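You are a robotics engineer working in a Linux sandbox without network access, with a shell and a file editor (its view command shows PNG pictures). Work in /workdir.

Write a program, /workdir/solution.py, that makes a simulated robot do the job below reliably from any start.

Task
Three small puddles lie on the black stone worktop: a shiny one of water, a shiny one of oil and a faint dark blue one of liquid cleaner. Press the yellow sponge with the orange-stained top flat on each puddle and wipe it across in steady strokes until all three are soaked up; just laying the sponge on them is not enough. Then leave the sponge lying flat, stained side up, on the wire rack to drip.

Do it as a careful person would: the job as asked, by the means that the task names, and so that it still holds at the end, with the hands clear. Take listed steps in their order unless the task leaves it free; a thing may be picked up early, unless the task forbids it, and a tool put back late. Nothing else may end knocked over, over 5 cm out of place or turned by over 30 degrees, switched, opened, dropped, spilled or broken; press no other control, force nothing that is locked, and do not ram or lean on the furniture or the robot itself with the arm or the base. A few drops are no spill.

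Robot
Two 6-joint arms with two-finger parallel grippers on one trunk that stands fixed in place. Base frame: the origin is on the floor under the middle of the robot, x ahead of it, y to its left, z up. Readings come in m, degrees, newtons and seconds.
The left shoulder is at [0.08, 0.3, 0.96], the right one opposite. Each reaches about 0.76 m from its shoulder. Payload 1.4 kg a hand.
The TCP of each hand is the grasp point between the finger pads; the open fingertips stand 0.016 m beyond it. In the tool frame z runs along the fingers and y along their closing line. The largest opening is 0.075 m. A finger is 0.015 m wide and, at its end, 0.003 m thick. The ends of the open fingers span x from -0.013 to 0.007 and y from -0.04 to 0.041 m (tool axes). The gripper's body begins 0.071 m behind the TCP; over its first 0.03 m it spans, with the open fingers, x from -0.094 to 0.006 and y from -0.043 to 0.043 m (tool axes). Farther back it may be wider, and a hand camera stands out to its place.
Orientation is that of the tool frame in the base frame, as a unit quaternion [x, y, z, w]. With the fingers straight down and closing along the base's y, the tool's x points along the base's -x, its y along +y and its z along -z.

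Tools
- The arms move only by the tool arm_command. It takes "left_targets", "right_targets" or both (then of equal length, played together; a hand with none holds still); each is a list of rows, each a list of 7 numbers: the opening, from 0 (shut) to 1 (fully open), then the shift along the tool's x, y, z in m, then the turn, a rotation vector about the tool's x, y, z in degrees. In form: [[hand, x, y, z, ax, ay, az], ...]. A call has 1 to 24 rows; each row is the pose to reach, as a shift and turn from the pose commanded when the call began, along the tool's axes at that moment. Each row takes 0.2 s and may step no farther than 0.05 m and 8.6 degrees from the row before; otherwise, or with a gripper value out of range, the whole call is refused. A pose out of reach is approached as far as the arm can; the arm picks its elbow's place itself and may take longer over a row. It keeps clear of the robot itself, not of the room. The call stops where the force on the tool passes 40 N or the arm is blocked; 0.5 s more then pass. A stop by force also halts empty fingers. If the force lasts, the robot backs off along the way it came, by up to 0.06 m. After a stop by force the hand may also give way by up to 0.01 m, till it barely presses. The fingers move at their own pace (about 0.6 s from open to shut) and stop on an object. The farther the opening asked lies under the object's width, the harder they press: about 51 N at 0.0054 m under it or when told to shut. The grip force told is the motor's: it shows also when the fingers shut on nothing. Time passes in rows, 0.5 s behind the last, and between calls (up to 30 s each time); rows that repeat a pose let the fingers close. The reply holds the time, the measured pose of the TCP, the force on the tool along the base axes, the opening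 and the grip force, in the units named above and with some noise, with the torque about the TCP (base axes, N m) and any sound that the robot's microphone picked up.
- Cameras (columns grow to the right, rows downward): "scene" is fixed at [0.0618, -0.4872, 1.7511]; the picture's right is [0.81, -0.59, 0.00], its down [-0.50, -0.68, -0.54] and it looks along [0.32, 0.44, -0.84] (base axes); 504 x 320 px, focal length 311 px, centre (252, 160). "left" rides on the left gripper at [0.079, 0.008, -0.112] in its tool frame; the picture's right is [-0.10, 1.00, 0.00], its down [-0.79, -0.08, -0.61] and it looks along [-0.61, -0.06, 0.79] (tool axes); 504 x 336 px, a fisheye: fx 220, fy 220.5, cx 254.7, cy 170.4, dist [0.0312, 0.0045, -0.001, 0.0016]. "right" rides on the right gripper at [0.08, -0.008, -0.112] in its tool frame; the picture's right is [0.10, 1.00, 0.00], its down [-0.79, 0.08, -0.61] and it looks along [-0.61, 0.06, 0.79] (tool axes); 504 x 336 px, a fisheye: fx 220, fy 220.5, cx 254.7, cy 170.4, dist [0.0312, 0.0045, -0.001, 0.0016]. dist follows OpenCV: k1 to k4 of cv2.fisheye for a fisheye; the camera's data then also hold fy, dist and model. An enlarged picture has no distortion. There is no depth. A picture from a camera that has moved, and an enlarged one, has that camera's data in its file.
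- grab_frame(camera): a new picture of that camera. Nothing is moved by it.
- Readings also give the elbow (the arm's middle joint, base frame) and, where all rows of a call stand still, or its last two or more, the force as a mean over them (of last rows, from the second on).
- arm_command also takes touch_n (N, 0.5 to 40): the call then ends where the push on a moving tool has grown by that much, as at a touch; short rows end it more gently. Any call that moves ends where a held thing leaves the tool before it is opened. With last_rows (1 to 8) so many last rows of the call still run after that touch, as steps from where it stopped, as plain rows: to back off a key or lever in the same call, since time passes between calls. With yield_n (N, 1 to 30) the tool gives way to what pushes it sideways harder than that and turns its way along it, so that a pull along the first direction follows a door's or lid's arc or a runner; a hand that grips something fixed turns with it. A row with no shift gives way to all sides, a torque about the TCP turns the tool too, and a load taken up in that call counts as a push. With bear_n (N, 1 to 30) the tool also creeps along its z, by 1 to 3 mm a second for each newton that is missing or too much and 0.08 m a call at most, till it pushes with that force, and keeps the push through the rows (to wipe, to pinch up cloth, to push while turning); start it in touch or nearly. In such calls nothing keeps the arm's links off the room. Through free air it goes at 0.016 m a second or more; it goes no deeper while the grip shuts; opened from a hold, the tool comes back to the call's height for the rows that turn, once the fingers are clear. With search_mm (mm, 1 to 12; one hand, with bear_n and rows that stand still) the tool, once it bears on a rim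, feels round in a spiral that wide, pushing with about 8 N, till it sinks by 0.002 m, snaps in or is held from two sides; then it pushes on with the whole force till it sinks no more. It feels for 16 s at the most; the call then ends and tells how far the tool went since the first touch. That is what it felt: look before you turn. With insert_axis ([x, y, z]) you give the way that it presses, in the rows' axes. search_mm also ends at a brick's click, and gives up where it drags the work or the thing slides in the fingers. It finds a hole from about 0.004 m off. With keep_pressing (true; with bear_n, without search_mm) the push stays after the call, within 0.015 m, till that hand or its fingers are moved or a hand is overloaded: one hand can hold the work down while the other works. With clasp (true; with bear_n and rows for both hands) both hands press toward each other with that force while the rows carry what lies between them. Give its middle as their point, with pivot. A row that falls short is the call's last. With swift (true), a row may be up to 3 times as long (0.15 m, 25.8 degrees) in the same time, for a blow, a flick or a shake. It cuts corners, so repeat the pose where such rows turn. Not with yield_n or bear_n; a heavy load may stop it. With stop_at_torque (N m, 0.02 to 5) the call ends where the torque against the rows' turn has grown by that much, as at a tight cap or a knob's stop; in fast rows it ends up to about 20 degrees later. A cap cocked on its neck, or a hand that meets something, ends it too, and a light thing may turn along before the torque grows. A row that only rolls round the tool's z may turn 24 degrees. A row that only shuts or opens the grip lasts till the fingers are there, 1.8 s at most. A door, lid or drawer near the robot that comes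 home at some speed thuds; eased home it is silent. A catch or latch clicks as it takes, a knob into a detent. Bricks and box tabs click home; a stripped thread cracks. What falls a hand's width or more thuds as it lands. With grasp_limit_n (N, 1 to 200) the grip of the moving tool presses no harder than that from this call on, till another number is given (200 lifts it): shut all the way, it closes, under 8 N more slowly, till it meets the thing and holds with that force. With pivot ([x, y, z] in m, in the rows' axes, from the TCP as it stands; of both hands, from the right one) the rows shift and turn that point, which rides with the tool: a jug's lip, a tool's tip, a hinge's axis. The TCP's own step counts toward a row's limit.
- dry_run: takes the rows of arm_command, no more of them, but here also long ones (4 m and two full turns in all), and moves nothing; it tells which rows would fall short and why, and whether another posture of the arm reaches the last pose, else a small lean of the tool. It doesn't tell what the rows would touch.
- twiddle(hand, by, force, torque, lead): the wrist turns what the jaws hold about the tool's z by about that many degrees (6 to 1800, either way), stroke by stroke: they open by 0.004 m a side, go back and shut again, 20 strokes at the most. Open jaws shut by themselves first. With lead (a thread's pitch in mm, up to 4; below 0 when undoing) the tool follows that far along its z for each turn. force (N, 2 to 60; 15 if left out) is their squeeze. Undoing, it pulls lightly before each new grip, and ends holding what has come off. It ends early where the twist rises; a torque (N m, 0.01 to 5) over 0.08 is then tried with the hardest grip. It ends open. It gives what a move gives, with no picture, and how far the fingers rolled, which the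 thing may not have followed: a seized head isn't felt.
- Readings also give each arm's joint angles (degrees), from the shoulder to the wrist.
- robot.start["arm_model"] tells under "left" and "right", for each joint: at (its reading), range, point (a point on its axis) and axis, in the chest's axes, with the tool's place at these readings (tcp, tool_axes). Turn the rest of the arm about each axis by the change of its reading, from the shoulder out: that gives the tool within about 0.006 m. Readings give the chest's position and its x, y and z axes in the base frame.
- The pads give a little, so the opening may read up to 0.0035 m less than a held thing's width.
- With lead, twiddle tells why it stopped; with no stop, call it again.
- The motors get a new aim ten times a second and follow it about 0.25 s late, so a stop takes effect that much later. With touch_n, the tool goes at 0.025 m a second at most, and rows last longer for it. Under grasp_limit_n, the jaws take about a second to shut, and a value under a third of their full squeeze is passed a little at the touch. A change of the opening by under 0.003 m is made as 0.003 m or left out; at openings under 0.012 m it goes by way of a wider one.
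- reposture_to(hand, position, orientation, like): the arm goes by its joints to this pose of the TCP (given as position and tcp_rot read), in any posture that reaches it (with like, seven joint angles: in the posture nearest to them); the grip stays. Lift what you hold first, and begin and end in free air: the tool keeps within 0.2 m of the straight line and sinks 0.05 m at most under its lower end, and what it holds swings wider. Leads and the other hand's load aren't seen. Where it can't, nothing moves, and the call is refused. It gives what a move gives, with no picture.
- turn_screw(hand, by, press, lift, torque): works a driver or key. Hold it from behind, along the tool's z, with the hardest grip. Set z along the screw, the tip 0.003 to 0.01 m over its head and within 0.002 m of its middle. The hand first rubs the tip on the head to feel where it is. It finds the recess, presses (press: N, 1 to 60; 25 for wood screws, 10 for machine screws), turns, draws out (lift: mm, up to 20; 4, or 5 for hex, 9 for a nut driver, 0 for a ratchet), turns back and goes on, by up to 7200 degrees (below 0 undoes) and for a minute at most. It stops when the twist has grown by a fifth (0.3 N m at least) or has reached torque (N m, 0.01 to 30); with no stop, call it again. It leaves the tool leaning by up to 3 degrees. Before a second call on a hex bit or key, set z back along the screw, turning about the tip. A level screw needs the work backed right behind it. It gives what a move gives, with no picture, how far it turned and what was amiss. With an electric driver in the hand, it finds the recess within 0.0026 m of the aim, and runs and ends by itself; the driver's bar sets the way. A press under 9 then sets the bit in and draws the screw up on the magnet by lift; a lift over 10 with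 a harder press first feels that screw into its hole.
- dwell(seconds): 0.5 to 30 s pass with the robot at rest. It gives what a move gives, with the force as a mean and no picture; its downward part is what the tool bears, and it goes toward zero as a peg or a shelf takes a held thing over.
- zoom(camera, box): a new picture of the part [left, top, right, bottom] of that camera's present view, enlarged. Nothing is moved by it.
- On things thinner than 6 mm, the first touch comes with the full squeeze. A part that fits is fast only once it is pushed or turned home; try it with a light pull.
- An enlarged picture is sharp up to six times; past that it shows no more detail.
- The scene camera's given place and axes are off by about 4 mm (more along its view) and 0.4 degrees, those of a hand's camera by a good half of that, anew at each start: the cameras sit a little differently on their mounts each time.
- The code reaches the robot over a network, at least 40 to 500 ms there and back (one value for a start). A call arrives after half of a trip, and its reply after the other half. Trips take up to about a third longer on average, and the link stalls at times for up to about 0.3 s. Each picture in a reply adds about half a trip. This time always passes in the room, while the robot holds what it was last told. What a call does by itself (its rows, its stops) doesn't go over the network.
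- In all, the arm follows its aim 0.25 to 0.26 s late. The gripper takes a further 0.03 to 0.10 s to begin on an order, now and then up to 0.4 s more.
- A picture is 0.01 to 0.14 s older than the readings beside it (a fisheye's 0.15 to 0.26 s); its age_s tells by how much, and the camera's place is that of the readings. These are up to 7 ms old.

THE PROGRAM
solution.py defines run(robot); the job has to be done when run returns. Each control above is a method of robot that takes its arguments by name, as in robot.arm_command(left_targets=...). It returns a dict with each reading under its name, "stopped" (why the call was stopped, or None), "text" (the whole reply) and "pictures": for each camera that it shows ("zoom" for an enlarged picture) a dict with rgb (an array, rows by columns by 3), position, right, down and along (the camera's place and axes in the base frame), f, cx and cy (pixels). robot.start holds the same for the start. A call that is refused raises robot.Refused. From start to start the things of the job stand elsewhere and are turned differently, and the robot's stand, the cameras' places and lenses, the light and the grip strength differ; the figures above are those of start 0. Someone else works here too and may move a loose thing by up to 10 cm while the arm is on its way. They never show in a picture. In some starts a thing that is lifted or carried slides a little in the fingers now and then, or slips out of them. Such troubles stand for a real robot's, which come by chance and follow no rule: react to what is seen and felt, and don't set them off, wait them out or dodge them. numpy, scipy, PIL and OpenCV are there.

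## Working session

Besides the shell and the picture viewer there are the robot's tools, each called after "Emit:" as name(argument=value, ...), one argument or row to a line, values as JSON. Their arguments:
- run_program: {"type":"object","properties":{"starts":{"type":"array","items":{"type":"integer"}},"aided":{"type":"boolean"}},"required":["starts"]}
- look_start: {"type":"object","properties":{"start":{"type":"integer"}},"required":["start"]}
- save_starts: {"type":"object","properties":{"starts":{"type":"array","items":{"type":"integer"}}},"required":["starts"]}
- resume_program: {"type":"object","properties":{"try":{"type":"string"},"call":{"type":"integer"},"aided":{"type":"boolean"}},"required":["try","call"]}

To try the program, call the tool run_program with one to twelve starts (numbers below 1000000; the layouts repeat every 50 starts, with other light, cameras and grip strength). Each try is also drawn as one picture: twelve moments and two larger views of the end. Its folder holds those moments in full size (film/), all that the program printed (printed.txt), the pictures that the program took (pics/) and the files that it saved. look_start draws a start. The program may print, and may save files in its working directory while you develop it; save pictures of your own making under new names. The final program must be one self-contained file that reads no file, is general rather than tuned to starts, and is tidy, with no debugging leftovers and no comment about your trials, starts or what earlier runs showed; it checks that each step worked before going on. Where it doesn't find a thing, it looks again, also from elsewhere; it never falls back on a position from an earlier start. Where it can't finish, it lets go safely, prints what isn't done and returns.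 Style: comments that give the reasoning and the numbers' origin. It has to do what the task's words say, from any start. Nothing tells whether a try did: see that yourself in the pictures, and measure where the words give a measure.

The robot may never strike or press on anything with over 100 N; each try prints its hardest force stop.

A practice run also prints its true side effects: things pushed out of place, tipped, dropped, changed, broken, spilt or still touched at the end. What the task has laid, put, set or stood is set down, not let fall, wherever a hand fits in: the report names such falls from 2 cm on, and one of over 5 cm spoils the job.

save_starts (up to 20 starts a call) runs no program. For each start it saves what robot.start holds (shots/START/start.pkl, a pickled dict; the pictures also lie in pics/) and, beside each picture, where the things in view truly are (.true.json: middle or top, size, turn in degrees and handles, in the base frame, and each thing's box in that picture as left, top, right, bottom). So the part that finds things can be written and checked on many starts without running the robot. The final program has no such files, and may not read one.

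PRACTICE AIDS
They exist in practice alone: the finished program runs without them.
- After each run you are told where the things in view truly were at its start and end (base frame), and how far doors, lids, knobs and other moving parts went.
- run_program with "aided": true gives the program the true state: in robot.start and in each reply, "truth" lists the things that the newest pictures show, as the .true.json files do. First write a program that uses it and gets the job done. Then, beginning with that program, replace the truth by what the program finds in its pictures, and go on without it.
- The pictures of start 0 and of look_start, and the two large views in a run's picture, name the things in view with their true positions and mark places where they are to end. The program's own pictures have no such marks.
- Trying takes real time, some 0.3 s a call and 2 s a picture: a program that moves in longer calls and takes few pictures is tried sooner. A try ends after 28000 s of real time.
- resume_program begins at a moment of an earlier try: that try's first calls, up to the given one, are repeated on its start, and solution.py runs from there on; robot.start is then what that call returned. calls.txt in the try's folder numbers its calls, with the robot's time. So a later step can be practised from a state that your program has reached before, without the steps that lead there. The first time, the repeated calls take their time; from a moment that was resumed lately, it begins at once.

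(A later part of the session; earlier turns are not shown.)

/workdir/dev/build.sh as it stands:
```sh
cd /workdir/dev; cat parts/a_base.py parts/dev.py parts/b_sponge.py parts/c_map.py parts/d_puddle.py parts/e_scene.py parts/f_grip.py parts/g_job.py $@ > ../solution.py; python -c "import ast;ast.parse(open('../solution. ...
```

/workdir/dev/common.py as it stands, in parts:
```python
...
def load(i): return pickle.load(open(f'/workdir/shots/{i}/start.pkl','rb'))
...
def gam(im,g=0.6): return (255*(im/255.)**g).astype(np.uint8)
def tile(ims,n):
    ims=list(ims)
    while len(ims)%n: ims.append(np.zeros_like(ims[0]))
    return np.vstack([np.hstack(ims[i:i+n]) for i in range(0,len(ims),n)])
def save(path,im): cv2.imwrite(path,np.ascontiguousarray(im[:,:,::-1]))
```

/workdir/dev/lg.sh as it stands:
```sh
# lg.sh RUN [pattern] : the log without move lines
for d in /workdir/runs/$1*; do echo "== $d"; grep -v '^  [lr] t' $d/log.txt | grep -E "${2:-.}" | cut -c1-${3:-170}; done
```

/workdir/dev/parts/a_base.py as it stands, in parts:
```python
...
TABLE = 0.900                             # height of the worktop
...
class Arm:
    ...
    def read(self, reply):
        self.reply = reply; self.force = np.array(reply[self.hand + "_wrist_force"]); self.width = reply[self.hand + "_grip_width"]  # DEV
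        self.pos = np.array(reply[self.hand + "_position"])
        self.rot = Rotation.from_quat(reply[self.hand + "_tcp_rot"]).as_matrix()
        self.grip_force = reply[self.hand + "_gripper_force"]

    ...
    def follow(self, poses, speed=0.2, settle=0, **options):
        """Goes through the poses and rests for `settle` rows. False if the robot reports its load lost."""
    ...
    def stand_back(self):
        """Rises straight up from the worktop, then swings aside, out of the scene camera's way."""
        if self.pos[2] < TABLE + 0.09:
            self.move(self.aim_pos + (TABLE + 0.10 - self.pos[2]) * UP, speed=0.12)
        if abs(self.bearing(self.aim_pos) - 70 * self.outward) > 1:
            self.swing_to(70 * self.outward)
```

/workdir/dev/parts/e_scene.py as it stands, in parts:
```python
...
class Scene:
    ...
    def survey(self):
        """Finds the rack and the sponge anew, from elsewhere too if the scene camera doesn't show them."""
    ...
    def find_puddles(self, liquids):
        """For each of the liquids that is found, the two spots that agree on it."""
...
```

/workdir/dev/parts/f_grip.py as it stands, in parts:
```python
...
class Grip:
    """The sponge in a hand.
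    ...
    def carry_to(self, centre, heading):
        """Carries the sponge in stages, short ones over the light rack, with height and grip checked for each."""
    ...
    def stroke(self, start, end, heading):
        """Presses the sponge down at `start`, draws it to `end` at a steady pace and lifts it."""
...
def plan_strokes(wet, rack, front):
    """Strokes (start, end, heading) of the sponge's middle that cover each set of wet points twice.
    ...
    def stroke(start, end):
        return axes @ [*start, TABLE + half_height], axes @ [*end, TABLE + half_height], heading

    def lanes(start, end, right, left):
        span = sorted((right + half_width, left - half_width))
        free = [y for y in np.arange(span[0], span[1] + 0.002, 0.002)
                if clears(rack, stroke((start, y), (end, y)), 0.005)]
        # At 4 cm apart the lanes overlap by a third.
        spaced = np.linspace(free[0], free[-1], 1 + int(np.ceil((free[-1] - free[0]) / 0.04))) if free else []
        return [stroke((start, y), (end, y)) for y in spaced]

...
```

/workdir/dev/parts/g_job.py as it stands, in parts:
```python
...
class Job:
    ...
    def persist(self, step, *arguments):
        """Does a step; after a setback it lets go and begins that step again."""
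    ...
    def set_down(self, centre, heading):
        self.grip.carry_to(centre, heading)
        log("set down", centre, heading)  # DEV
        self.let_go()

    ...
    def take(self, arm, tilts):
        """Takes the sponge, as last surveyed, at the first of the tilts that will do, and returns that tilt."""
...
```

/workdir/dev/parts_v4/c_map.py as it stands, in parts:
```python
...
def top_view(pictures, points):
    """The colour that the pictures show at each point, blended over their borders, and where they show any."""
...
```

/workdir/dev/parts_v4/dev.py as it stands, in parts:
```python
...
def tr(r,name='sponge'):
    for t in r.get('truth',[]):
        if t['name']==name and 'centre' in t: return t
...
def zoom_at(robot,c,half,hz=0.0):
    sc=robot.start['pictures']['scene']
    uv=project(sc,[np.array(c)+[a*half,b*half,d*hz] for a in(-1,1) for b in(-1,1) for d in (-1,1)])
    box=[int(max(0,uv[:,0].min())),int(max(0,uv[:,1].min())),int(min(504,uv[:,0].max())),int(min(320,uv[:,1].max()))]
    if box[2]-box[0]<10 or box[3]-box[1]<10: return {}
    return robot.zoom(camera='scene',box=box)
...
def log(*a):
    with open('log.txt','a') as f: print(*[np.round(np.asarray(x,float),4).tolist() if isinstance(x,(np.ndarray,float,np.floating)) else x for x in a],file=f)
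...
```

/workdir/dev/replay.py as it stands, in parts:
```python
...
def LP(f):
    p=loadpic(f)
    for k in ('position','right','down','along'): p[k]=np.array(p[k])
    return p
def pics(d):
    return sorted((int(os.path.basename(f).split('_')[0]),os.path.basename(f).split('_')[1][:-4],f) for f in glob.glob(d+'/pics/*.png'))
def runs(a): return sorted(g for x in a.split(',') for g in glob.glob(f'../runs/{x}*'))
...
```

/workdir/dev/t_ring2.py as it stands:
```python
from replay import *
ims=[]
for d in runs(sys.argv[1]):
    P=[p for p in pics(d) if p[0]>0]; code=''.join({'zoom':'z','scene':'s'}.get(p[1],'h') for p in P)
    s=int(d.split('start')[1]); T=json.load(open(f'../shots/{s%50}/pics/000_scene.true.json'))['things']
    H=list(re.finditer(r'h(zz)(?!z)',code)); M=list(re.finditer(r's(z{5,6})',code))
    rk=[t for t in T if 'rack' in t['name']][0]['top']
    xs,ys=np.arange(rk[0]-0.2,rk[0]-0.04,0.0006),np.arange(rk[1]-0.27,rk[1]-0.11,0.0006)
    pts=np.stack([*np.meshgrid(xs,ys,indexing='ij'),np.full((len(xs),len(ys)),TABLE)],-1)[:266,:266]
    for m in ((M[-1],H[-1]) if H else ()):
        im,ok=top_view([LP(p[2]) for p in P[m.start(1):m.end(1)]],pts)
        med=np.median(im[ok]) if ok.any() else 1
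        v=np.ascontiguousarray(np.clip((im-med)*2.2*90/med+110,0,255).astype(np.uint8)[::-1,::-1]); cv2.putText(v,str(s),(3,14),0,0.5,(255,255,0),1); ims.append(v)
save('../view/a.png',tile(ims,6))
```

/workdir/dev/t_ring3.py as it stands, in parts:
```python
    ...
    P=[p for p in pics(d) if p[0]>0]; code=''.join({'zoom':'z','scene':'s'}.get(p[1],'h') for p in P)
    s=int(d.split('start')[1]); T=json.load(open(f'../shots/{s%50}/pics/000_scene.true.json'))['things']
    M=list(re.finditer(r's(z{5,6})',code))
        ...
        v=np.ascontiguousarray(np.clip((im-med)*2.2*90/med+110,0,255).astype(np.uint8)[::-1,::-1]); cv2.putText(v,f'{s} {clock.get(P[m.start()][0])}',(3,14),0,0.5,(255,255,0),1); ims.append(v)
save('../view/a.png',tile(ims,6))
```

View /workdir/view/a.png

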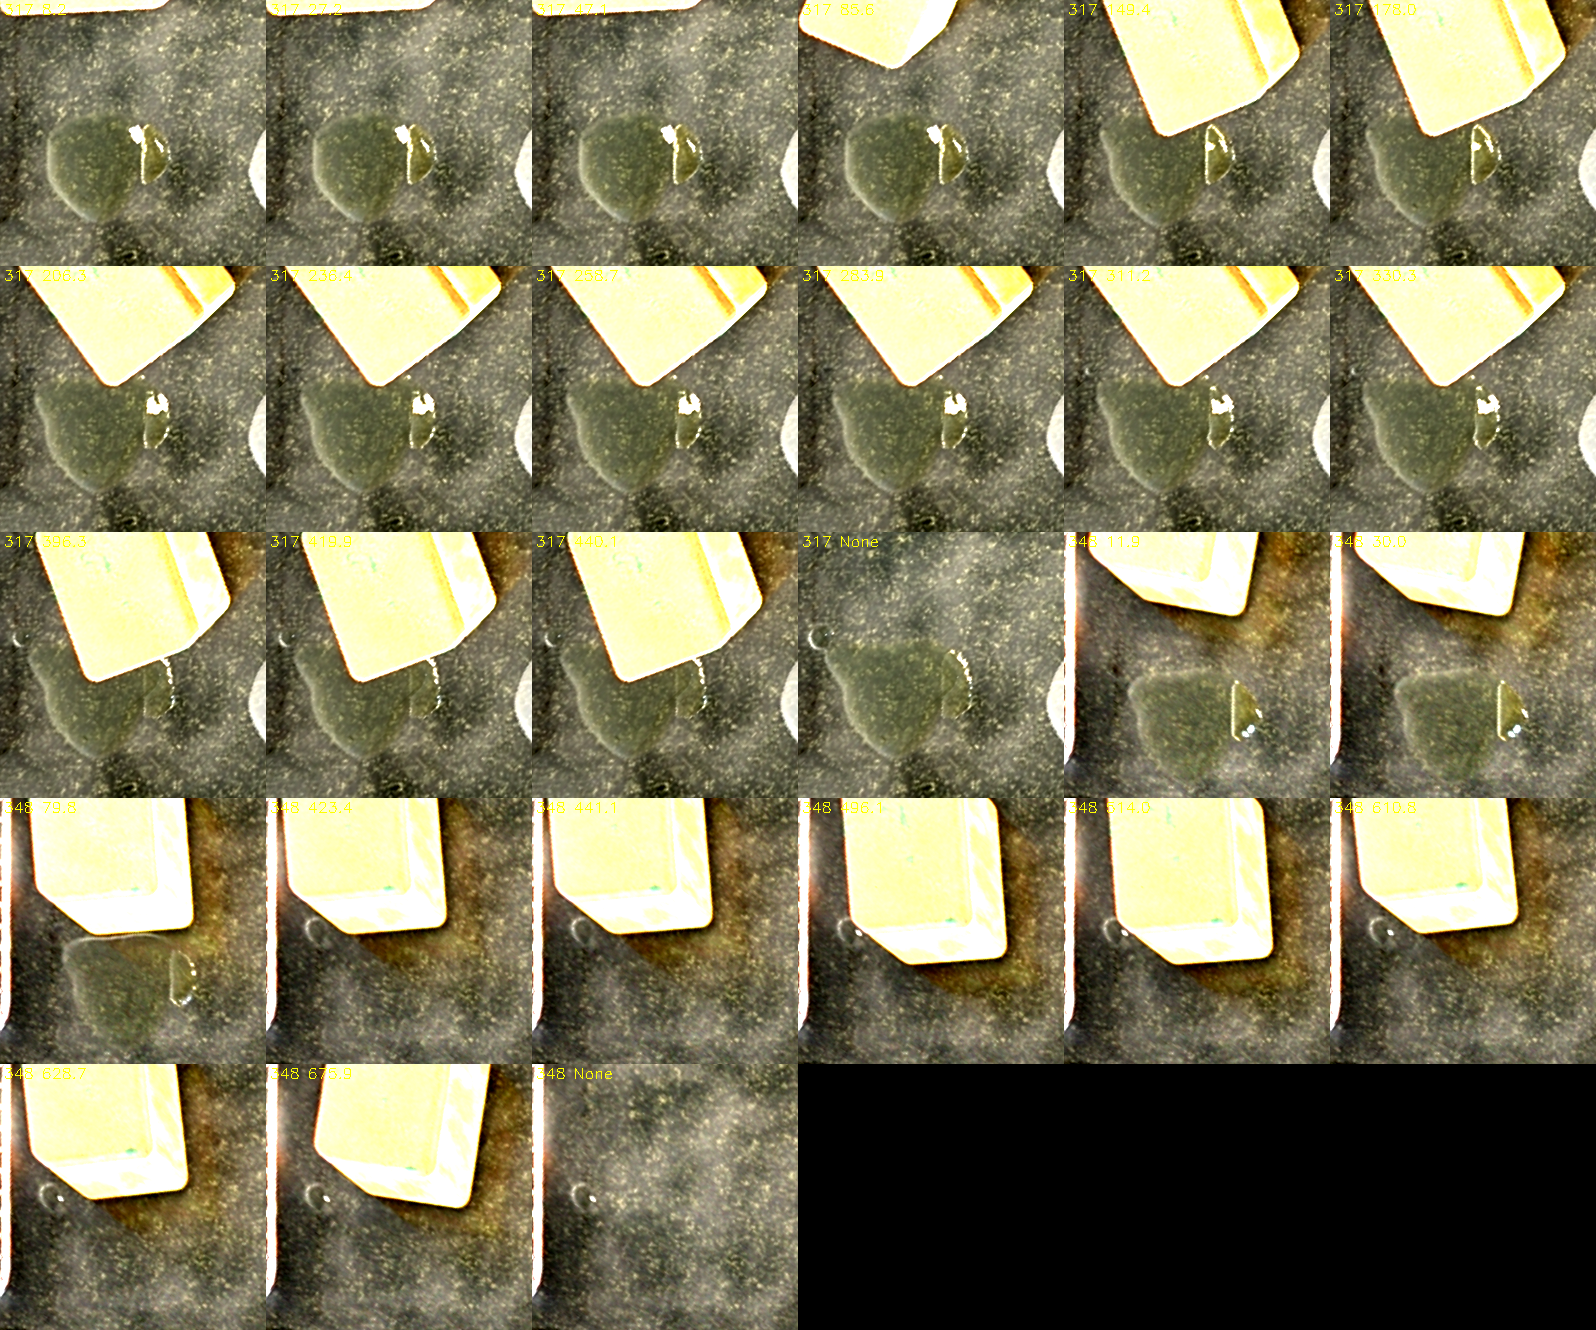

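```bash
cd /workdir/dev
awk '$2>415 && $2<500' ../runs/032_start348/calls.txt | tr '\n' ';' | cut -c1-1500; sh lg.sh 032_start348 'stroked|remains|gripped|rack \[|scene fit' 170 | tail -32; python - <<'E'
import pickle,json
s=pickle.load(open('/workdir/shots/48/start.pkl','rb')); print(s.keys())
print([t for t in json.load(open('/workdir/shots/48/pics/000_scene.true.json'))['things'] if 'sponge' in t['name']])
E
```

```text
298 415.5 s zoom;299 419.9 s arm_command;300 422.6 s arm_command;301 422.9 s grab_frame;302 423.4 s zoom;303 425.8 s arm_command;304 426.0 s grab_frame;305 427.9 s arm_command;306 428.2 s grab_frame;307 430.1 s arm_command;308 430.4 s grab_frame;309 432.1 s arm_command;310 432.4 s grab_frame;311 434.3 s arm_command;312 434.6 s grab_frame;313 436.5 s arm_command;314 436.8 s grab_frame;315 438.7 s arm_command;316 439.2 s grab_frame;317 440.9 s arm_command;318 441.1 s grab_frame;319 442.8 s arm_command;320 443.1 s grab_frame;321 445.0 s arm_command;322 446.0 s arm_command;323 447.0 s arm_command;324 448.4 s arm_command;325 449.4 s arm_command;326 451.0 s arm_command;327 452.7 s arm_command;328 453.8 s arm_command;329 459.1 s arm_command;330 459.3 s grab_frame;331 459.8 s zoom;332 460.1 s zoom;333 460.5 s zoom;334 460.9 s zoom;335 461.4 s zoom;336 461.8 s zoom;337 462.5 s zoom;338 463.1 s zoom;339 463.8 s zoom;340 469.2 s arm_command;341 471.8 s arm_command;342 472.0 s grab_frame;343 472.6 s zoom;344 473.7 s arm_command;345 479.3 s arm_command;346 480.7 s arm_command;347 481.0 s grab_frame;348 481.4 s zoom;349 481.8 s zoom;350 482.2 s zoom;351 482.6 s zoom;352 483.0 s zoom;353 483.4 s zoom;354 484.2 s zoom;355 484.7 s zoom;356 485.4 s zoom;357 490.7 s arm_command;358 493.3 s arm_command;359 493.6 s grab_frame;360 494.0 s zoom;361 496.1 s arm_command;362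 496.4 s grab_frame;363 498.3 s arm_command;364 498.6 s grab_frame;
scene fit [0.7558, -0.3193, 0.917] 111.316 0.4083 False
scene fit [0.838, -0.2733, 0.917] 14.7639 0.4917 False
rack [0.6431, 0.2017, 0.918] -0.9204 0.5238
scene fit [0.5572, 0.0076, 0.917] 4.2932 0.975 False
scene fit [0.7326, -0.3094, 0.917] 23.3673 0.525 False
scene fit [0.8393, -0.2735, 0.917] 16.6936 0.5 False
rack [0.6429, 0.2017, 0.918] -0.8559 0.524
scene fit [0.5571, 0.0076, 0.917] 4.2361 0.975 False
scene fit [0.7332, -0.3089, 0.917] 21.4791 0.4333 False
scene fit [0.8496, -0.285, 0.917] 108.9303 0.45 False
gripped 0.0357 8.6 [0.0102, 0.0019, -0.0037]
stroked [0.4966, 0.0171, 0.917] [0.4963, -0.003, 0.917] [-0.0011, 0.0027, -0.002]
stroked [0.4728, -0.0457, 0.917] [0.4304, -0.045, 0.917] [0.0035, 0.001, -0.0033]
stroked [0.4731, -0.0217, 0.917] [0.4307, -0.021, 0.917] [-0.0003, 0.0037, -0.0031]
rack [0.6432, 0.2017, 0.918] -0.9445 0.5246
scene fit [0.5765, 0.0213, 0.917] 6.134 0.95 False
scene fit [0.7337, -0.3101, 0.917] 20.4347 0.5167 False
scene fit [0.8387, -0.2727, 0.917] 14.6782 0.5083 False
remains {'water': 0, 'oil': 56, 'cleaner': 0}
rack [0.6431, 0.2017, 0.918] -0.9393 0.5242
scene fit [0.5765, 0.0213, 0.917] 6.115 0.9667 False
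scene fit [0.7536, -0.3162, 0.917] 112.4151 0.475 False
scene fit [0.8366, -0.2746, 0.917] 15.6842 0.4417 False
rack [0.6429, 0.2017, 0.918] -0.8775 0.5238
scene fit [0.5721, 0.0012, 0.917] -8.7388 0.9667 False
scene fit [0.7543, -0.32, 0.917] 114.3589 0.4833 False
scene fit [0.8699, -0.3069, 0.917] 119.7541 0.5333 False
gripped 0.0352 7.7 [0.0041, 0.0038, 0.0056]
rack [0.6428, 0.2015, 0.918] -1.1485 0.3927
scene fit [0.5528, 0.2399, 0.935] -0.0221 0.875 False
scene fit [0.7545, -0.3203, 0.917] 113.9826 0.5167 False
scene fit [0.8494, -0.2854, 0.917] 111.8161 0.3917 False
dict_keys(['stopped', 'text', 'clock', 'left_position', 'left_tcp_rot', 'left_wrist_force', 'left_moment', 'left_grip_width', 'left_gripper_force', 'left_joint angles', 'left_elbow', 'right_position', 'right_tcp_rot', 'right_wrist_force', 'right_moment', 'right_grip_width', 'right_gripper_force', 'right_joint angles', 'right_elbow', 'chest position', 'chest axes', 'pictures', 'arm_model'])
[{'name': 'sponge', 'centre': [0.614, 0.016, 0.917], 'corners': [[0.663, 0.038, 0.918], [0.575, 0.053, 0.929], [0.565, -0.006, 0.904], [0.653, -0.021, 0.904]], 'top_z': 0.932, 'box': [278, 134, 315, 159]}]
```

```bash
cd /workdir/dev; cat > x6.py <<'E'


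# ---- dev: only watch the oil
def run(robot):
    job=Job(robot); sc=job.scene
    sc.survey(); c=sc.rack.centre+[-0.13,-0.17,-0.018]
    for k in range(12):
        r=zoom_at(robot,c,0.08); log('watch',r['clock'] if 'clock' in r else None)
        robot.dwell(seconds=30)
E
sh build.sh x6.py
```

```text
(no output)
```

Emit:
run_program(
  starts=[305,317],
  aided=true,
)

```text
start 305: the program ran to its end; ended at 379 s after 38 calls; force stops 0; side effects: none; picture: runs/033_start305/film.png
truly, at the start (base frame, m): sponge middle [0.653, -0.09, 0.917]; drying rack top [0.65, 0.11, 0.918], turned 0.0 degrees; drying rack middle [0.65, 0.11, 0.909], turned 0.0 degrees; top left island unit drawer middle [0.617, -0.09, 0.769], slid to 0.0 (shut 0.0, open 0.475)
truly, at the end (base frame, m): sponge middle [0.653, -0.09, 0.917]; drying rack top [0.65, 0.11, 0.918], turned 0.0 degrees
truly, parts that move: top left island unit drawer slides from 0 (shut) to 475 (open) mm: 0 at the start, 0 to 0 on the way, 0 at the end

start 317: the program ran to its end; ended at 390 s after 35 calls; force stops 0; side effects: none; picture: runs/033_start317/film.png
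truly, at the start (base frame, m): sponge middle [0.594, 0.06, 0.917]; drying rack top [0.59, 0.264, 0.918], turned 0.0 degrees; drying rack middle [0.59, 0.264, 0.909], turned 0.0 degrees; middle island unit drawer middle [0.567, -0.55, 0.768], slid to 0.0 (shut 0.0, open 0.475); top left island unit drawer middle [0.567, 0.06, 0.769], slid to 0.0 (shut 0.0, open 0.475)
truly, at the end (base frame, m): sponge middle [0.594, 0.06, 0.917]; drying rack top [0.59, 0.264, 0.918], turned 0.0 degrees
truly, parts that move: middle island unit drawer slides from 0 (shut) to 475 (open) mm: 0 at the start, 0 to 0 on the way, 0 at the end; top left island unit drawer slides from 0 (shut) to 475 (open) mm: 0 at the start, 0 to 0 on the way, 0 at the end
```

```bash
cd /workdir/dev; cat > t_watch.py <<'E'
from replay import *
ims=[]
for d in runs(sys.argv[1]):
    P=[p for p in pics(d) if p[1]=='zoom'][-12:]
    s=int(d.split('start')[1]); T=json.load(open(f'../shots/{s%50}/pics/000_scene.true.json'))['things']
    rk=[t for t in T if 'rack' in t['name']][0]['top']
    xs,ys=np.arange(rk[0]-0.2,rk[0]-0.04,0.0006),np.arange(rk[1]-0.27,rk[1]-0.11,0.0006)
    pts=np.stack([*np.meshgrid(xs,ys,indexing='ij'),np.full((len(xs),len(ys)),TABLE)],-1)[:266,:266]
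    for k,p in enumerate(P):
        im,ok=top_view([LP(p[2])],pts)
        med=np.median(im[ok]) if ok.any() else 1
        v=np.ascontiguousarray(np.clip((im-med)*2.2*90/med+110,0,255).astype(np.uint8)[::-1,::-1]); cv2.putText(v,f'{s} {15+30*k}',(3,14),0,0.5,(255,255,0),1); ims.append(v)
save('../view/a.png',tile(ims,6))
E
python t_watch.py 033
```

```text
(no output)
```

View /workdir/view/a.png

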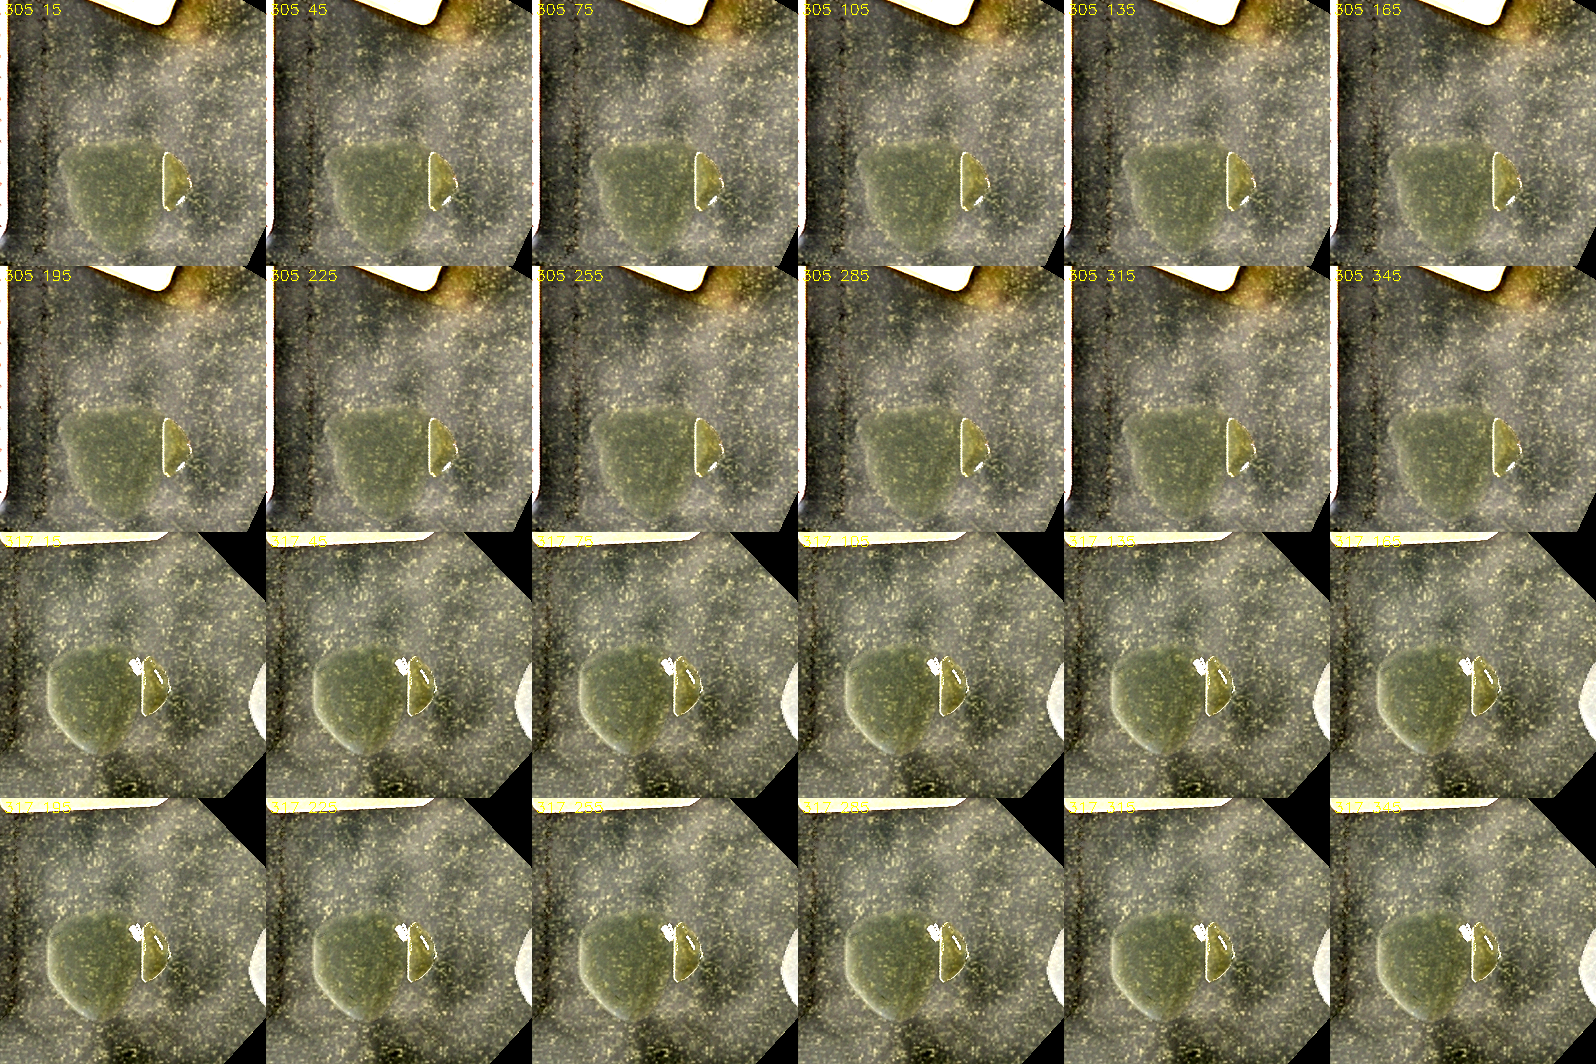

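```bash
cd /workdir/dev; python - <<'E'
def sub(f,a,b):
    s=open(f).read(); assert s.count(a)==1,(f,a,s.count(a)); open(f,'w').write(s.replace(a,b))
sub('parts/f_grip.py','''        # At 4 cm apart the lanes overlap by a third.
        spaced = np.linspace(free[0], free[-1], 1 + int(np.ceil((free[-1] - free[0]) / 0.04))) if free else []
''','''        # At 4 cm apart the lanes overlap by a third. They go from left to right, away from the
        # rack, so that they squeeze no liquid under its rim, where the sponge can't follow.
        spaced = np.linspace(free[-1], free[0], 1 + int(np.ceil((free[-1] - free[0]) / 0.04))) if free else []
''')
E
sh build.sh
```

```text
(no output)
```

Emit:
run_program(
  starts=[305,319,348,315,317,345],
)

```text
start 305: the program ran to its end; ended at 419 s after 384 calls; force stops 0; side effects: none; picture: runs/034_start305/film.png
truly, at the start (base frame, m): sponge middle [0.653, -0.09, 0.917]; drying rack top [0.65, 0.11, 0.918], turned 0.0 degrees; drying rack middle [0.65, 0.11, 0.909], turned 0.0 degrees; top left island unit drawer middle [0.617, -0.09, 0.769], slid to 0.0 (shut 0.0, open 0.475)
truly, at the end (base frame, m): sponge middle [0.559, 0.073, 0.935]; drying rack top [0.65, 0.11, 0.918], turned 0.0 degrees
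truly, parts that move: top left island unit drawer slides from 0 (shut) to 475 (open) mm: 0 at the start, 0 to 0 on the way, 0 at the end; second left island unit drawer slides from 0 (shut) to 475 (open) mm: 0 at the start, 0 to 0 on the way, 0 at the end; third left island unit drawer slides from 0 (shut) to 475 (open) mm: 0 at the start, 0 to 0 on the way, 0 at the end

start 319: the program ran to its end; ended at 510 s after 434 calls; force stops 0; side effects: none; picture: runs/034_start319/film.png
truly, at the start (base frame, m): sponge middle [0.651, -0.032, 0.917]; drying rack top [0.65, 0.16, 0.918], turned 0.0 degrees; drying rack middle [0.65, 0.16, 0.909], turned 0.0 degrees; top left island unit drawer middle [0.617, -0.04, 0.769], slid to 0.0 (shut 0.0, open 0.475)
truly, at the end (base frame, m): sponge middle [0.559, 0.188, 0.935]; drying rack top [0.65, 0.16, 0.918], turned 0.0 degrees
truly, parts that move: top left island unit drawer slides from 0 (shut) to 475 (open) mm: 0 at the start, 0 to 0 on the way, 0 at the end; second left island unit drawer slides from 0 (shut) to 475 (open) mm: 0 at the start, 0 to 0 on the way, 0 at the end; third left island unit drawer slides from 0 (shut) to 475 (open) mm: 0 at the start, 0 to 0 on the way, 0 at the end

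start 348: the program ran to its end; ended at 542 s after 405 calls; force stops 0; side effects: none; picture: runs/034_start348/film.png
truly, at the start (base frame, m): sponge middle [0.614, 0.016, 0.917]; drying rack top [0.65, 0.21, 0.918], turned 0.0 degrees; drying rack middle [0.65, 0.21, 0.909], turned 0.0 degrees; top left island unit drawer middle [0.617, 0.01, 0.769], slid to 0.0 (shut 0.0, open 0.475); middle island unit drawer middle [0.617, -0.6, 0.768], slid to 0.0 (shut 0.0, open 0.475)
truly, at the end (base frame, m): sponge middle [0.56, 0.245, 0.935]; drying rack top [0.65, 0.21, 0.918], turned 0.0 degrees
truly, parts that move: top left island unit drawer slides from 0 (shut) to 475 (open) mm: 0 at the start, 0 to 0 on the way, 0 at the end; middle island unit drawer slides from 0 (shut) to 475 (open) mm: 0 at the start, 0 to 0 on the way, 0 at the end; second left island unit drawer slides from 0 (shut) to 475 (open) mm: 0 at the start, 0 to 0 on the way, 0 at the end; third left island unit drawer slides from 0 (shut) to 475 (open) mm: 0 at the start, 0 to 0 on the way, 0 at the end

start 315: the program ran to its end; ended at 448 s after 362 calls; force stops 0; side effects: none; picture: runs/034_start315/film.png
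truly, at the start (base frame, m): sponge middle [0.653, -0.078, 0.917]; drying rack top [0.65, 0.11, 0.918], turned 0.0 degrees; drying rack middle [0.65, 0.11, 0.909], turned 0.0 degrees; top left island unit drawer middle [0.617, -0.09, 0.769], slid to 0.0 (shut 0.0, open 0.475)
truly, at the end (base frame, m): sponge middle [0.568, 0.07, 0.935]; drying rack top [0.65, 0.11, 0.918], turned 0.0 degrees
truly, parts that move: top left island unit drawer slides from 0 (shut) to 475 (open) mm: 0 at the start, 0 to 0 on the way, 0 at the end; second left island unit drawer slides from 0 (shut) to 475 (open) mm: 0 at the start, 0 to 0 on the way, 0 at the end; third left island unit drawer slides from 0 (shut) to 475 (open) mm: 0 at the start, 0 to 0 on the way, 0 at the end

start 317: the program ran to its end; ended at 592 s after 400 calls; force stops 0; side effects: none; picture: runs/034_start317/film.png
truly, at the start (base frame, m): sponge middle [0.594, 0.06, 0.917]; drying rack top [0.59, 0.264, 0.918], turned 0.0 degrees; drying rack middle [0.59, 0.264, 0.909], turned 0.0 degrees; middle island unit drawer middle [0.567, -0.55, 0.768], slid to 0.0 (shut 0.0, open 0.475); top left island unit drawer middle [0.567, 0.06, 0.769], slid to 0.0 (shut 0.0, open 0.475)
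truly, at the end (base frame, m): sponge middle [0.504, 0.283, 0.935]; drying rack top [0.59, 0.264, 0.918], turned 0.0 degrees
truly, parts that move: middle island unit drawer slides from 0 (shut) to 475 (open) mm: 0 at the start, 0 to 0 on the way, 0 at the end; top left island unit drawer slides from 0 (shut) to 475 (open) mm: 0 at the start, 0 to 0 on the way, 0 at the end; second left island unit drawer slides from 0 (shut) to 475 (open) mm: 0 at the start, 0 to 0 on the way, 0 at the end; third left island unit drawer slides from 0 (shut) to 475 (open) mm: 0 at the start, 0 to 0 on the way, 0 at the end

start 345: the program ran to its end; ended at 437 s after 370 calls; force stops 0; side effects: none; picture: runs/034_start345/film.png
truly, at the start (base frame, m): sponge middle [0.636, 0.029, 0.917]; drying rack top [0.65, 0.21, 0.918], turned 0.0 degrees; drying rack middle [0.65, 0.21, 0.909], turned 0.0 degrees; top left island unit drawer middle [0.617, 0.01, 0.769], slid to 0.0 (shut 0.0, open 0.475); middle island unit drawer middle [0.617, -0.6, 0.768], slid to 0.0 (shut 0.0, open 0.475)
truly, at the end (base frame, m): sponge middle [0.56, 0.246, 0.935]; drying rack top [0.65, 0.21, 0.918], turned 0.0 degrees
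truly, parts that move: top left island unit drawer slides from 0 (shut) to 475 (open) mm: 0 at the start, 0 to 0 on the way, 0 at the end; middle island unit drawer slides from 0 (shut) to 475 (open) mm: 0 at the start, 0 to 0 on the way, 0 at the end; second left island unit drawer slides from 0 (shut) to 475 (open) mm: 0 at the start, 0 to 0 on the way, 0 at the end; third left island unit drawer slides from 0 (shut) to 475 (open) mm: 0 at the start, 0 to 0 on the way, 0 at the end
```

```bash
cd /workdir/dev; sh lg.sh 034 'SETBACK|flicker|remains' 150; sh lg.sh 034 'hand fit' 130 | awk '{print}' | cut -c1-130 | head -40; python t_ring2.py 034
```

```text
== /workdir/runs/034_start305
remains {'water': 0, 'oil': 0, 'cleaner': 0}
== /workdir/runs/034_start315
remains {'water': 0, 'oil': 0, 'cleaner': 0}
== /workdir/runs/034_start317
SETBACK the sponge isn't where it was seen 
remains {'water': 0, 'oil': 0, 'cleaner': 0}
== /workdir/runs/034_start319
SETBACK the sponge isn't where it was seen 
remains {'water': 0, 'oil': 0, 'cleaner': 0}
== /workdir/runs/034_start345
remains {'water': 0, 'oil': 0, 'cleaner': 0}
== /workdir/runs/034_start348
remains {'water': 0, 'oil': 70, 'cleaner': 0}
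== /workdir/runs/034_start305
hand fit [0.0098, 0.0057, 0.0081] [1.9856, -0.6959, 0.3396] [np.float64(0.99), np.float64(0.98)] 0.0 [0.008, 0.0028, 0.0053]
hand fit [0.0077, 0.0061, 0.0072] [1.8317, 0.3849, 0.6586] [np.float64(0.92), np.float64(0.97)] -0.0002 [0.0078, 0.0028, 0.0077]
hand fit [0.0065, 0.0055, 0.0084] [1.7588, -0.6805, 0.9482] [np.float64(1.0), np.float64(0.99)] -0.0001 [0.0063, 0.0018, 0.007]
hand fit [0.0073, 0.0055, 0.0087] [2.2931, -0.7754, 1.2551] [np.float64(0.98), np.float64(0.79)] 0.0004 [0.0071, 0.0007, 0.0071]
== /workdir/runs/034_start315
hand fit [-0.0053, -0.0024, 0.0107] [-0.9758, -2.2657, -1.5501] [np.float64(1.0), np.float64(0.98)] 0.0 [-0.0082, 0.0019, 0.0083]
hand fit [-0.0068, -0.0028, 0.0094] [-1.6907, -0.2691, -0.7133] [np.float64(0.99), np.float64(0.99)] -0.0009 [-0.0079, -0.0001, 0.
hand fit [-0.0066, -0.0023, 0.0097] [-1.8177, -0.7147, -0.3838] [np.float64(0.98), np.float64(0.98)] -0.0007 [-0.0081, -0.0, 0.008
== /workdir/runs/034_start317
hand fit [-0.003, -0.0137, -0.0032] [1.8076, -0.9676, 1.7275] [np.float64(0.95), np.float64(0.98)] 0.0 [-0.0025, -0.0167, -0.0002]
hand fit [-0.0032, -0.0141, -0.003] [1.76, -0.9948, 1.7478] [np.float64(0.96), np.float64(0.98)] 0.0 [-0.0028, -0.017, -0.0002]
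hand fit [-0.0037, -0.0106, -0.0025] [-0.6732, 2.8185, 2.0756] [np.float64(0.99), np.float64(0.99)] -0.0015 [-0.0023, -0.0144, 0.0
hand fit [-0.0053, -0.0031, 0.0117] [3.2807, -1.2163, 1.5078] [np.float64(1.0), np.float64(0.78)] -0.0014 [-0.0048, -0.009, 0.0099
hand fit [-0.0031, -0.0128, 0.002] [0.3004, 1.0561, 1.4753] [np.float64(0.95), np.float64(1.0)] -0.0009 [-0.0014, -0.0151, 0.0038]
== /workdir/runs/034_start319
hand fit [0.006, 0.0142, 0.003] [2.163, 1.4705, -1.3219] [np.float64(0.98), np.float64(0.99)] 0.0001 [0.0073, 0.0139, 0.0049]
hand fit [0.0045, 0.0145, 0.0033] [2.3332, 1.4928, -0.9485] [np.float64(0.99), np.float64(0.98)] -0.0001 [0.0058, 0.0133, 0.0052]
hand fit [0.006, 0.0127, 0.002] [1.9239, 1.386, -1.2906] [np.float64(0.95), np.float64(0.98)] -0.0002 [0.0071, 0.0132, 0.0041]
hand fit [0.0057, 0.0134, 0.002] [1.9957, 1.3428, -1.397] [np.float64(0.98), np.float64(0.99)] -0.0002 [0.0069, 0.0138, 0.004]
hand fit [0.0035, 0.0022, 0.0065] [-2.307, 0.3746, -1.3537] [np.float64(0.92), np.float64(0.96)] 0.003 [0.0055, 0.0067, 0.0074]
== /workdir/runs/034_start345
hand fit [0.004, -0.0038, -0.0046] [1.7973, 2.2555, -1.7195] [np.float64(0.92), np.float64(0.98)] -0.0016 [0.0071, -0.0034, -0.000
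hand fit [-0.0024, 0.0082, 0.0175] [4.8184, -0.9291, -0.9122] [np.float64(1.0), np.float64(0.99)] -0.0021 [-0.0029, 0.005, 0.0151]
hand fit [0.0025, -0.0026, -0.0017] [1.9666, 1.5848, -1.9133] [np.float64(0.99), np.float64(0.98)] -0.0016 [0.0044, -0.0013, 0.001
== /workdir/runs/034_start348
hand fit [0.0026, -0.0001, 0.0066] [2.3868, 1.2399, -2.3507] [np.float64(0.95), np.float64(0.96)] 0.0011 [0.0042, 0.0012, 0.0088]
hand fit [0.007, 0.0011, 0.0051] [1.3544, 0.6053, -1.8366] [np.float64(0.98), np.float64(0.98)] -0.0021 [0.0074, 0.0029, 0.0061]
hand fit [0.0021, -0.0012, 0.0061] [2.1198, 1.1317, -2.1785] [np.float64(0.99), np.float64(1.0)] 0.0011 [0.0032, 0.0005, 0.0082]
hand fit [0.0012, -0.0003, 0.007] [1.5139, 0.4879, -1.5485] [np.float64(0.94), np.float64(0.94)] 0.0011 [0.002, 0.0006, 0.008]
```

View /workdir/view/a.png

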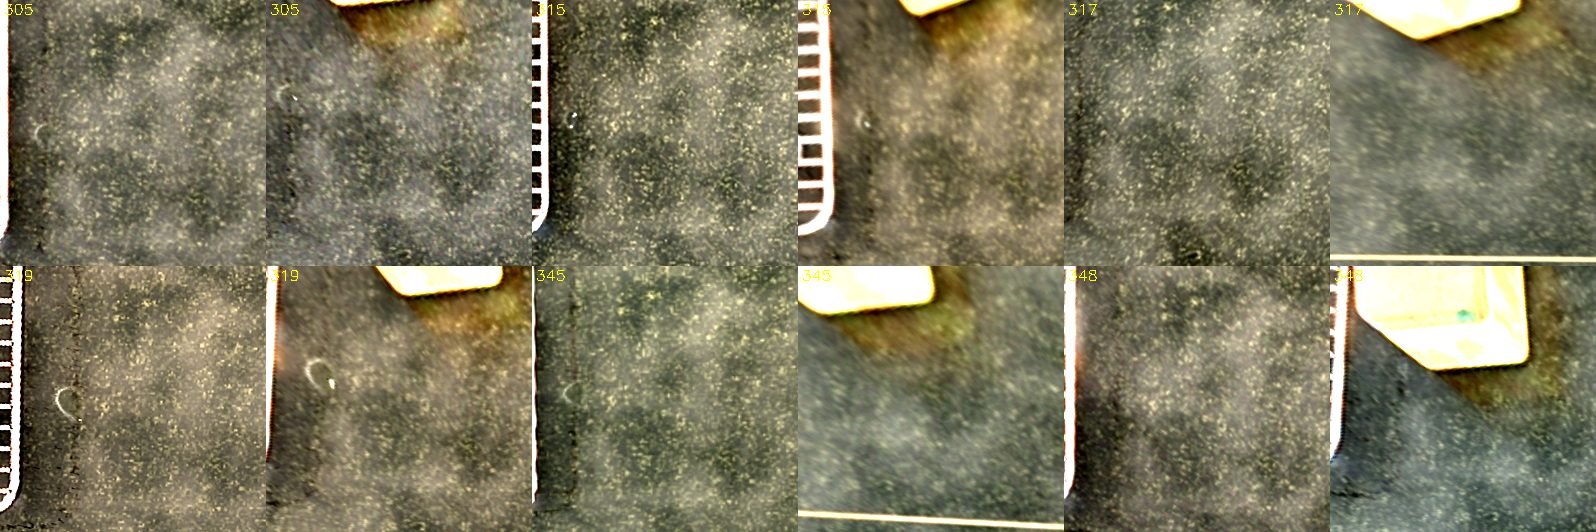

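```bash
cd /workdir/dev; cat > x7.py <<'E'


# ---- dev: watch the oil round each stroke
def snap(job_robot,c,tag):
    r=zoom_at(job_robot,c,0.06); t=tr(r)
    log('SNAP',tag,r['clock'] if 'clock' in r else None,(t['centre'],t['corners']) if t else None)
    import pickle; SN.append((tag,r['pictures']['zoom'],c)); pickle.dump(SN,open('snaps.pkl','wb'))
SN=[]
def run(robot):
    job=Job(robot); sc=job.scene
    puddles=sc.find_puddles(['oil','cleaner']); c=sc.rack.centre+[-0.115,-0.155,-0.018]
    snap(robot,c,'start')
    wet={l:np.vstack([s.points for s in p]) for l,p in puddles.items()}
    strokes=[s for s in plan_strokes(wet.values(),sc.rack,sc.front) if s[0][1]>sc.rack.centre[1]-0.24 and s[0][0]<sc.rack.centre[0]-0.04]
    job.persist(lambda:(sc.survey(),job.take(job.right,[42,44,46])))
    snap(robot,c,'taken')
    g=job.grip; _carry=Grip.carry
    def carry(self,poses,**o):
        _carry(self,poses,**o)
        if 'bear_n' in o: snap(robot,c,'pressed' if not poses else 'drawn')
    Grip.carry=carry
    for s in strokes[:4]:
        g.stroke(*s); g.carry_to(s[0]+[0.02,0,0],s[2]); snap(robot,c,'away')
    job.set_down(strokes[0][0]+[0.03,-0.03,0],0); sc.stand_back(); snap(robot,c,'end'); robot.dwell(seconds=30); snap(robot,c,'later')
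E
sh build.sh x7.py
```

```text
(no output)
```

Emit:
run_program(
  starts=[319],
  aided=true,
)

```text
start 319: the program ran to its end; ended at 232 s after 195 calls; force stops 0; side effects: none; picture: runs/035_start319/film.png
truly, at the start (base frame, m): sponge middle [0.651, -0.032, 0.917]; drying rack top [0.65, 0.16, 0.918], turned 0.0 degrees; drying rack middle [0.65, 0.16, 0.909], turned 0.0 degrees; top left island unit drawer middle [0.617, -0.04, 0.769], slid to 0.0 (shut 0.0, open 0.475)
truly, at the end (base frame, m): sponge middle [0.614, -0.044, 0.917]; drying rack top [0.65, 0.16, 0.918], turned 0.0 degrees
truly, parts that move: top left island unit drawer slides from 0 (shut) to 475 (open) mm: 0 at the start, 0 to 0 on the way, 0 at the end; second left island unit drawer slides from 0 (shut) to 475 (open) mm: 0 at the start, 0 to 0 on the way, 0 at the end; third left island unit drawer slides from 0 (shut) to 475 (open) mm: 0 at the start, 0 to 0 on the way, 0 at the end
```

```bash
cd /workdir/dev; sh lg.sh 035 'SNAP|stroked' 200; cat > t_snap.py <<'E'
from replay import *
SN=pickle.load(open(runs(sys.argv[1])[int(sys.argv[2]) if len(sys.argv)>2 else 0]+'/snaps.pkl','rb')); ims=[]
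for tag,p,c in SN:
    xs,ys=c[0]+np.arange(-0.06,0.06,0.0004),c[1]+np.arange(-0.06,0.06,0.0004)
    pts=np.stack([*np.meshgrid(xs,ys,indexing='ij'),np.full((len(xs),len(ys)),TABLE)],-1)[:300,:300]
    im,ok=top_view([p],pts); v=np.ascontiguousarray(gam(np.clip(im*1.6,0,255),0.8)[::-1,::-1]); cv2.putText(v,tag,(3,14),0,0.5,(0,255,255),1); ims.append(v)
save('../view/a.png',tile(ims,5))
E
python t_snap.py 035
```

```text
== /workdir/runs/035_start319
SNAP start None ([0.651, -0.032, 0.917], [[0.698, -0.007, 0.904], [0.609, 0.002, 0.904], [0.604, -0.057, 0.904], [0.693, -0.066, 0.917]])
SNAP taken None ([0.636, -0.046, 0.918], [[0.684, -0.07, 0.907], [0.672, -0.007, 0.906], [0.589, -0.022, 0.907], [0.601, -0.086, 0.907]])
SNAP pressed None ([0.586, -0.019, 0.917], [[0.629, -0.05, 0.905], [0.628, 0.013, 0.904], [0.543, 0.012, 0.906], [0.545, -0.052, 0.906]])
SNAP drawn None ([0.484, -0.023, 0.917], [[0.526, -0.055, 0.906], [0.526, 0.009, 0.906], [0.442, 0.008, 0.904], [0.441, -0.054, 0.918]])
stroked [0.577, -0.0308, 0.917] [0.475, -0.031, 0.917] [-0.0015, -0.0005, -0.0005]
SNAP away None ([0.603, -0.017, 0.931], [[0.645, -0.049, 0.92], [0.645, 0.016, 0.919], [0.561, 0.015, 0.92], [0.562, -0.05, 0.92]])
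SNAP pressed None ([0.587, -0.036, 0.917], [[0.629, -0.067, 0.905], [0.629, -0.004, 0.918], [0.544, -0.005, 0.906], [0.545, -0.068, 0.906]])
SNAP drawn None ([0.486, -0.042, 0.917], [[0.529, -0.074, 0.906], [0.529, -0.01, 0.905], [0.444, -0.012, 0.904], [0.445, -0.074, 0.904]])
stroked [0.577, -0.0508, 0.917] [0.475, -0.051, 0.917] [0.0009, 0.0006, -0.0009]
SNAP away None ([0.602, -0.036, 0.924], [[0.644, -0.067, 0.912], [0.643, -0.003, 0.911], [0.56, -0.004, 0.913], [0.56, -0.069, 0.913]])
SNAP pressed None ([0.585, -0.054, 0.918], [[0.628, -0.086, 0.906], [0.627, -0.022, 0.904], [0.543, -0.023, 0.906], [0.544, -0.087, 0.906]])
SNAP drawn None ([0.485, -0.061, 0.917], [[0.528, -0.093, 0.906], [0.528, -0.029, 0.906], [0.444, -0.03, 0.904], [0.444, -0.093, 0.904]])
stroked [0.577, -0.0708, 0.917] [0.475, -0.071, 0.917] [0.0003, 0.0015, -0.0013]
SNAP away None ([0.603, -0.056, 0.931], [[0.646, -0.088, 0.919], [0.645, -0.023, 0.919], [0.561, -0.024, 0.92], [0.562, -0.089, 0.92]])
SNAP pressed None ([0.589, -0.014, 0.917], [[0.633, -0.045, 0.905], [0.632, 0.017, 0.918], [0.546, 0.017, 0.905], [0.548, -0.047, 0.906]])
SNAP drawn None ([0.461, -0.019, 0.917], [[0.504, -0.05, 0.906], [0.504, 0.013, 0.906], [0.42, 0.012, 0.904], [0.419, -0.049, 0.918]])
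stroked [0.577, -0.0278, 0.917] [0.45, -0.0281, 0.917] [0.0008, 0.0011, -0.0009]
SNAP away None ([0.603, -0.011, 0.932], [[0.645, -0.043, 0.92], [0.644, 0.021, 0.919], [0.561, 0.021, 0.92], [0.561, -0.044, 0.92]])
SNAP end None ([0.614, -0.044, 0.917], [[0.66, -0.073, 0.917], [0.659, -0.013, 0.929], [0.569, -0.014, 0.929], [0.57, -0.074, 0.929]])
SNAP later None ([0.614, -0.044, 0.917], [[0.66, -0.073, 0.917], [0.659, -0.013, 0.929], [0.569, -0.014, 0.929], [0.57, -0.074, 0.929]])
```

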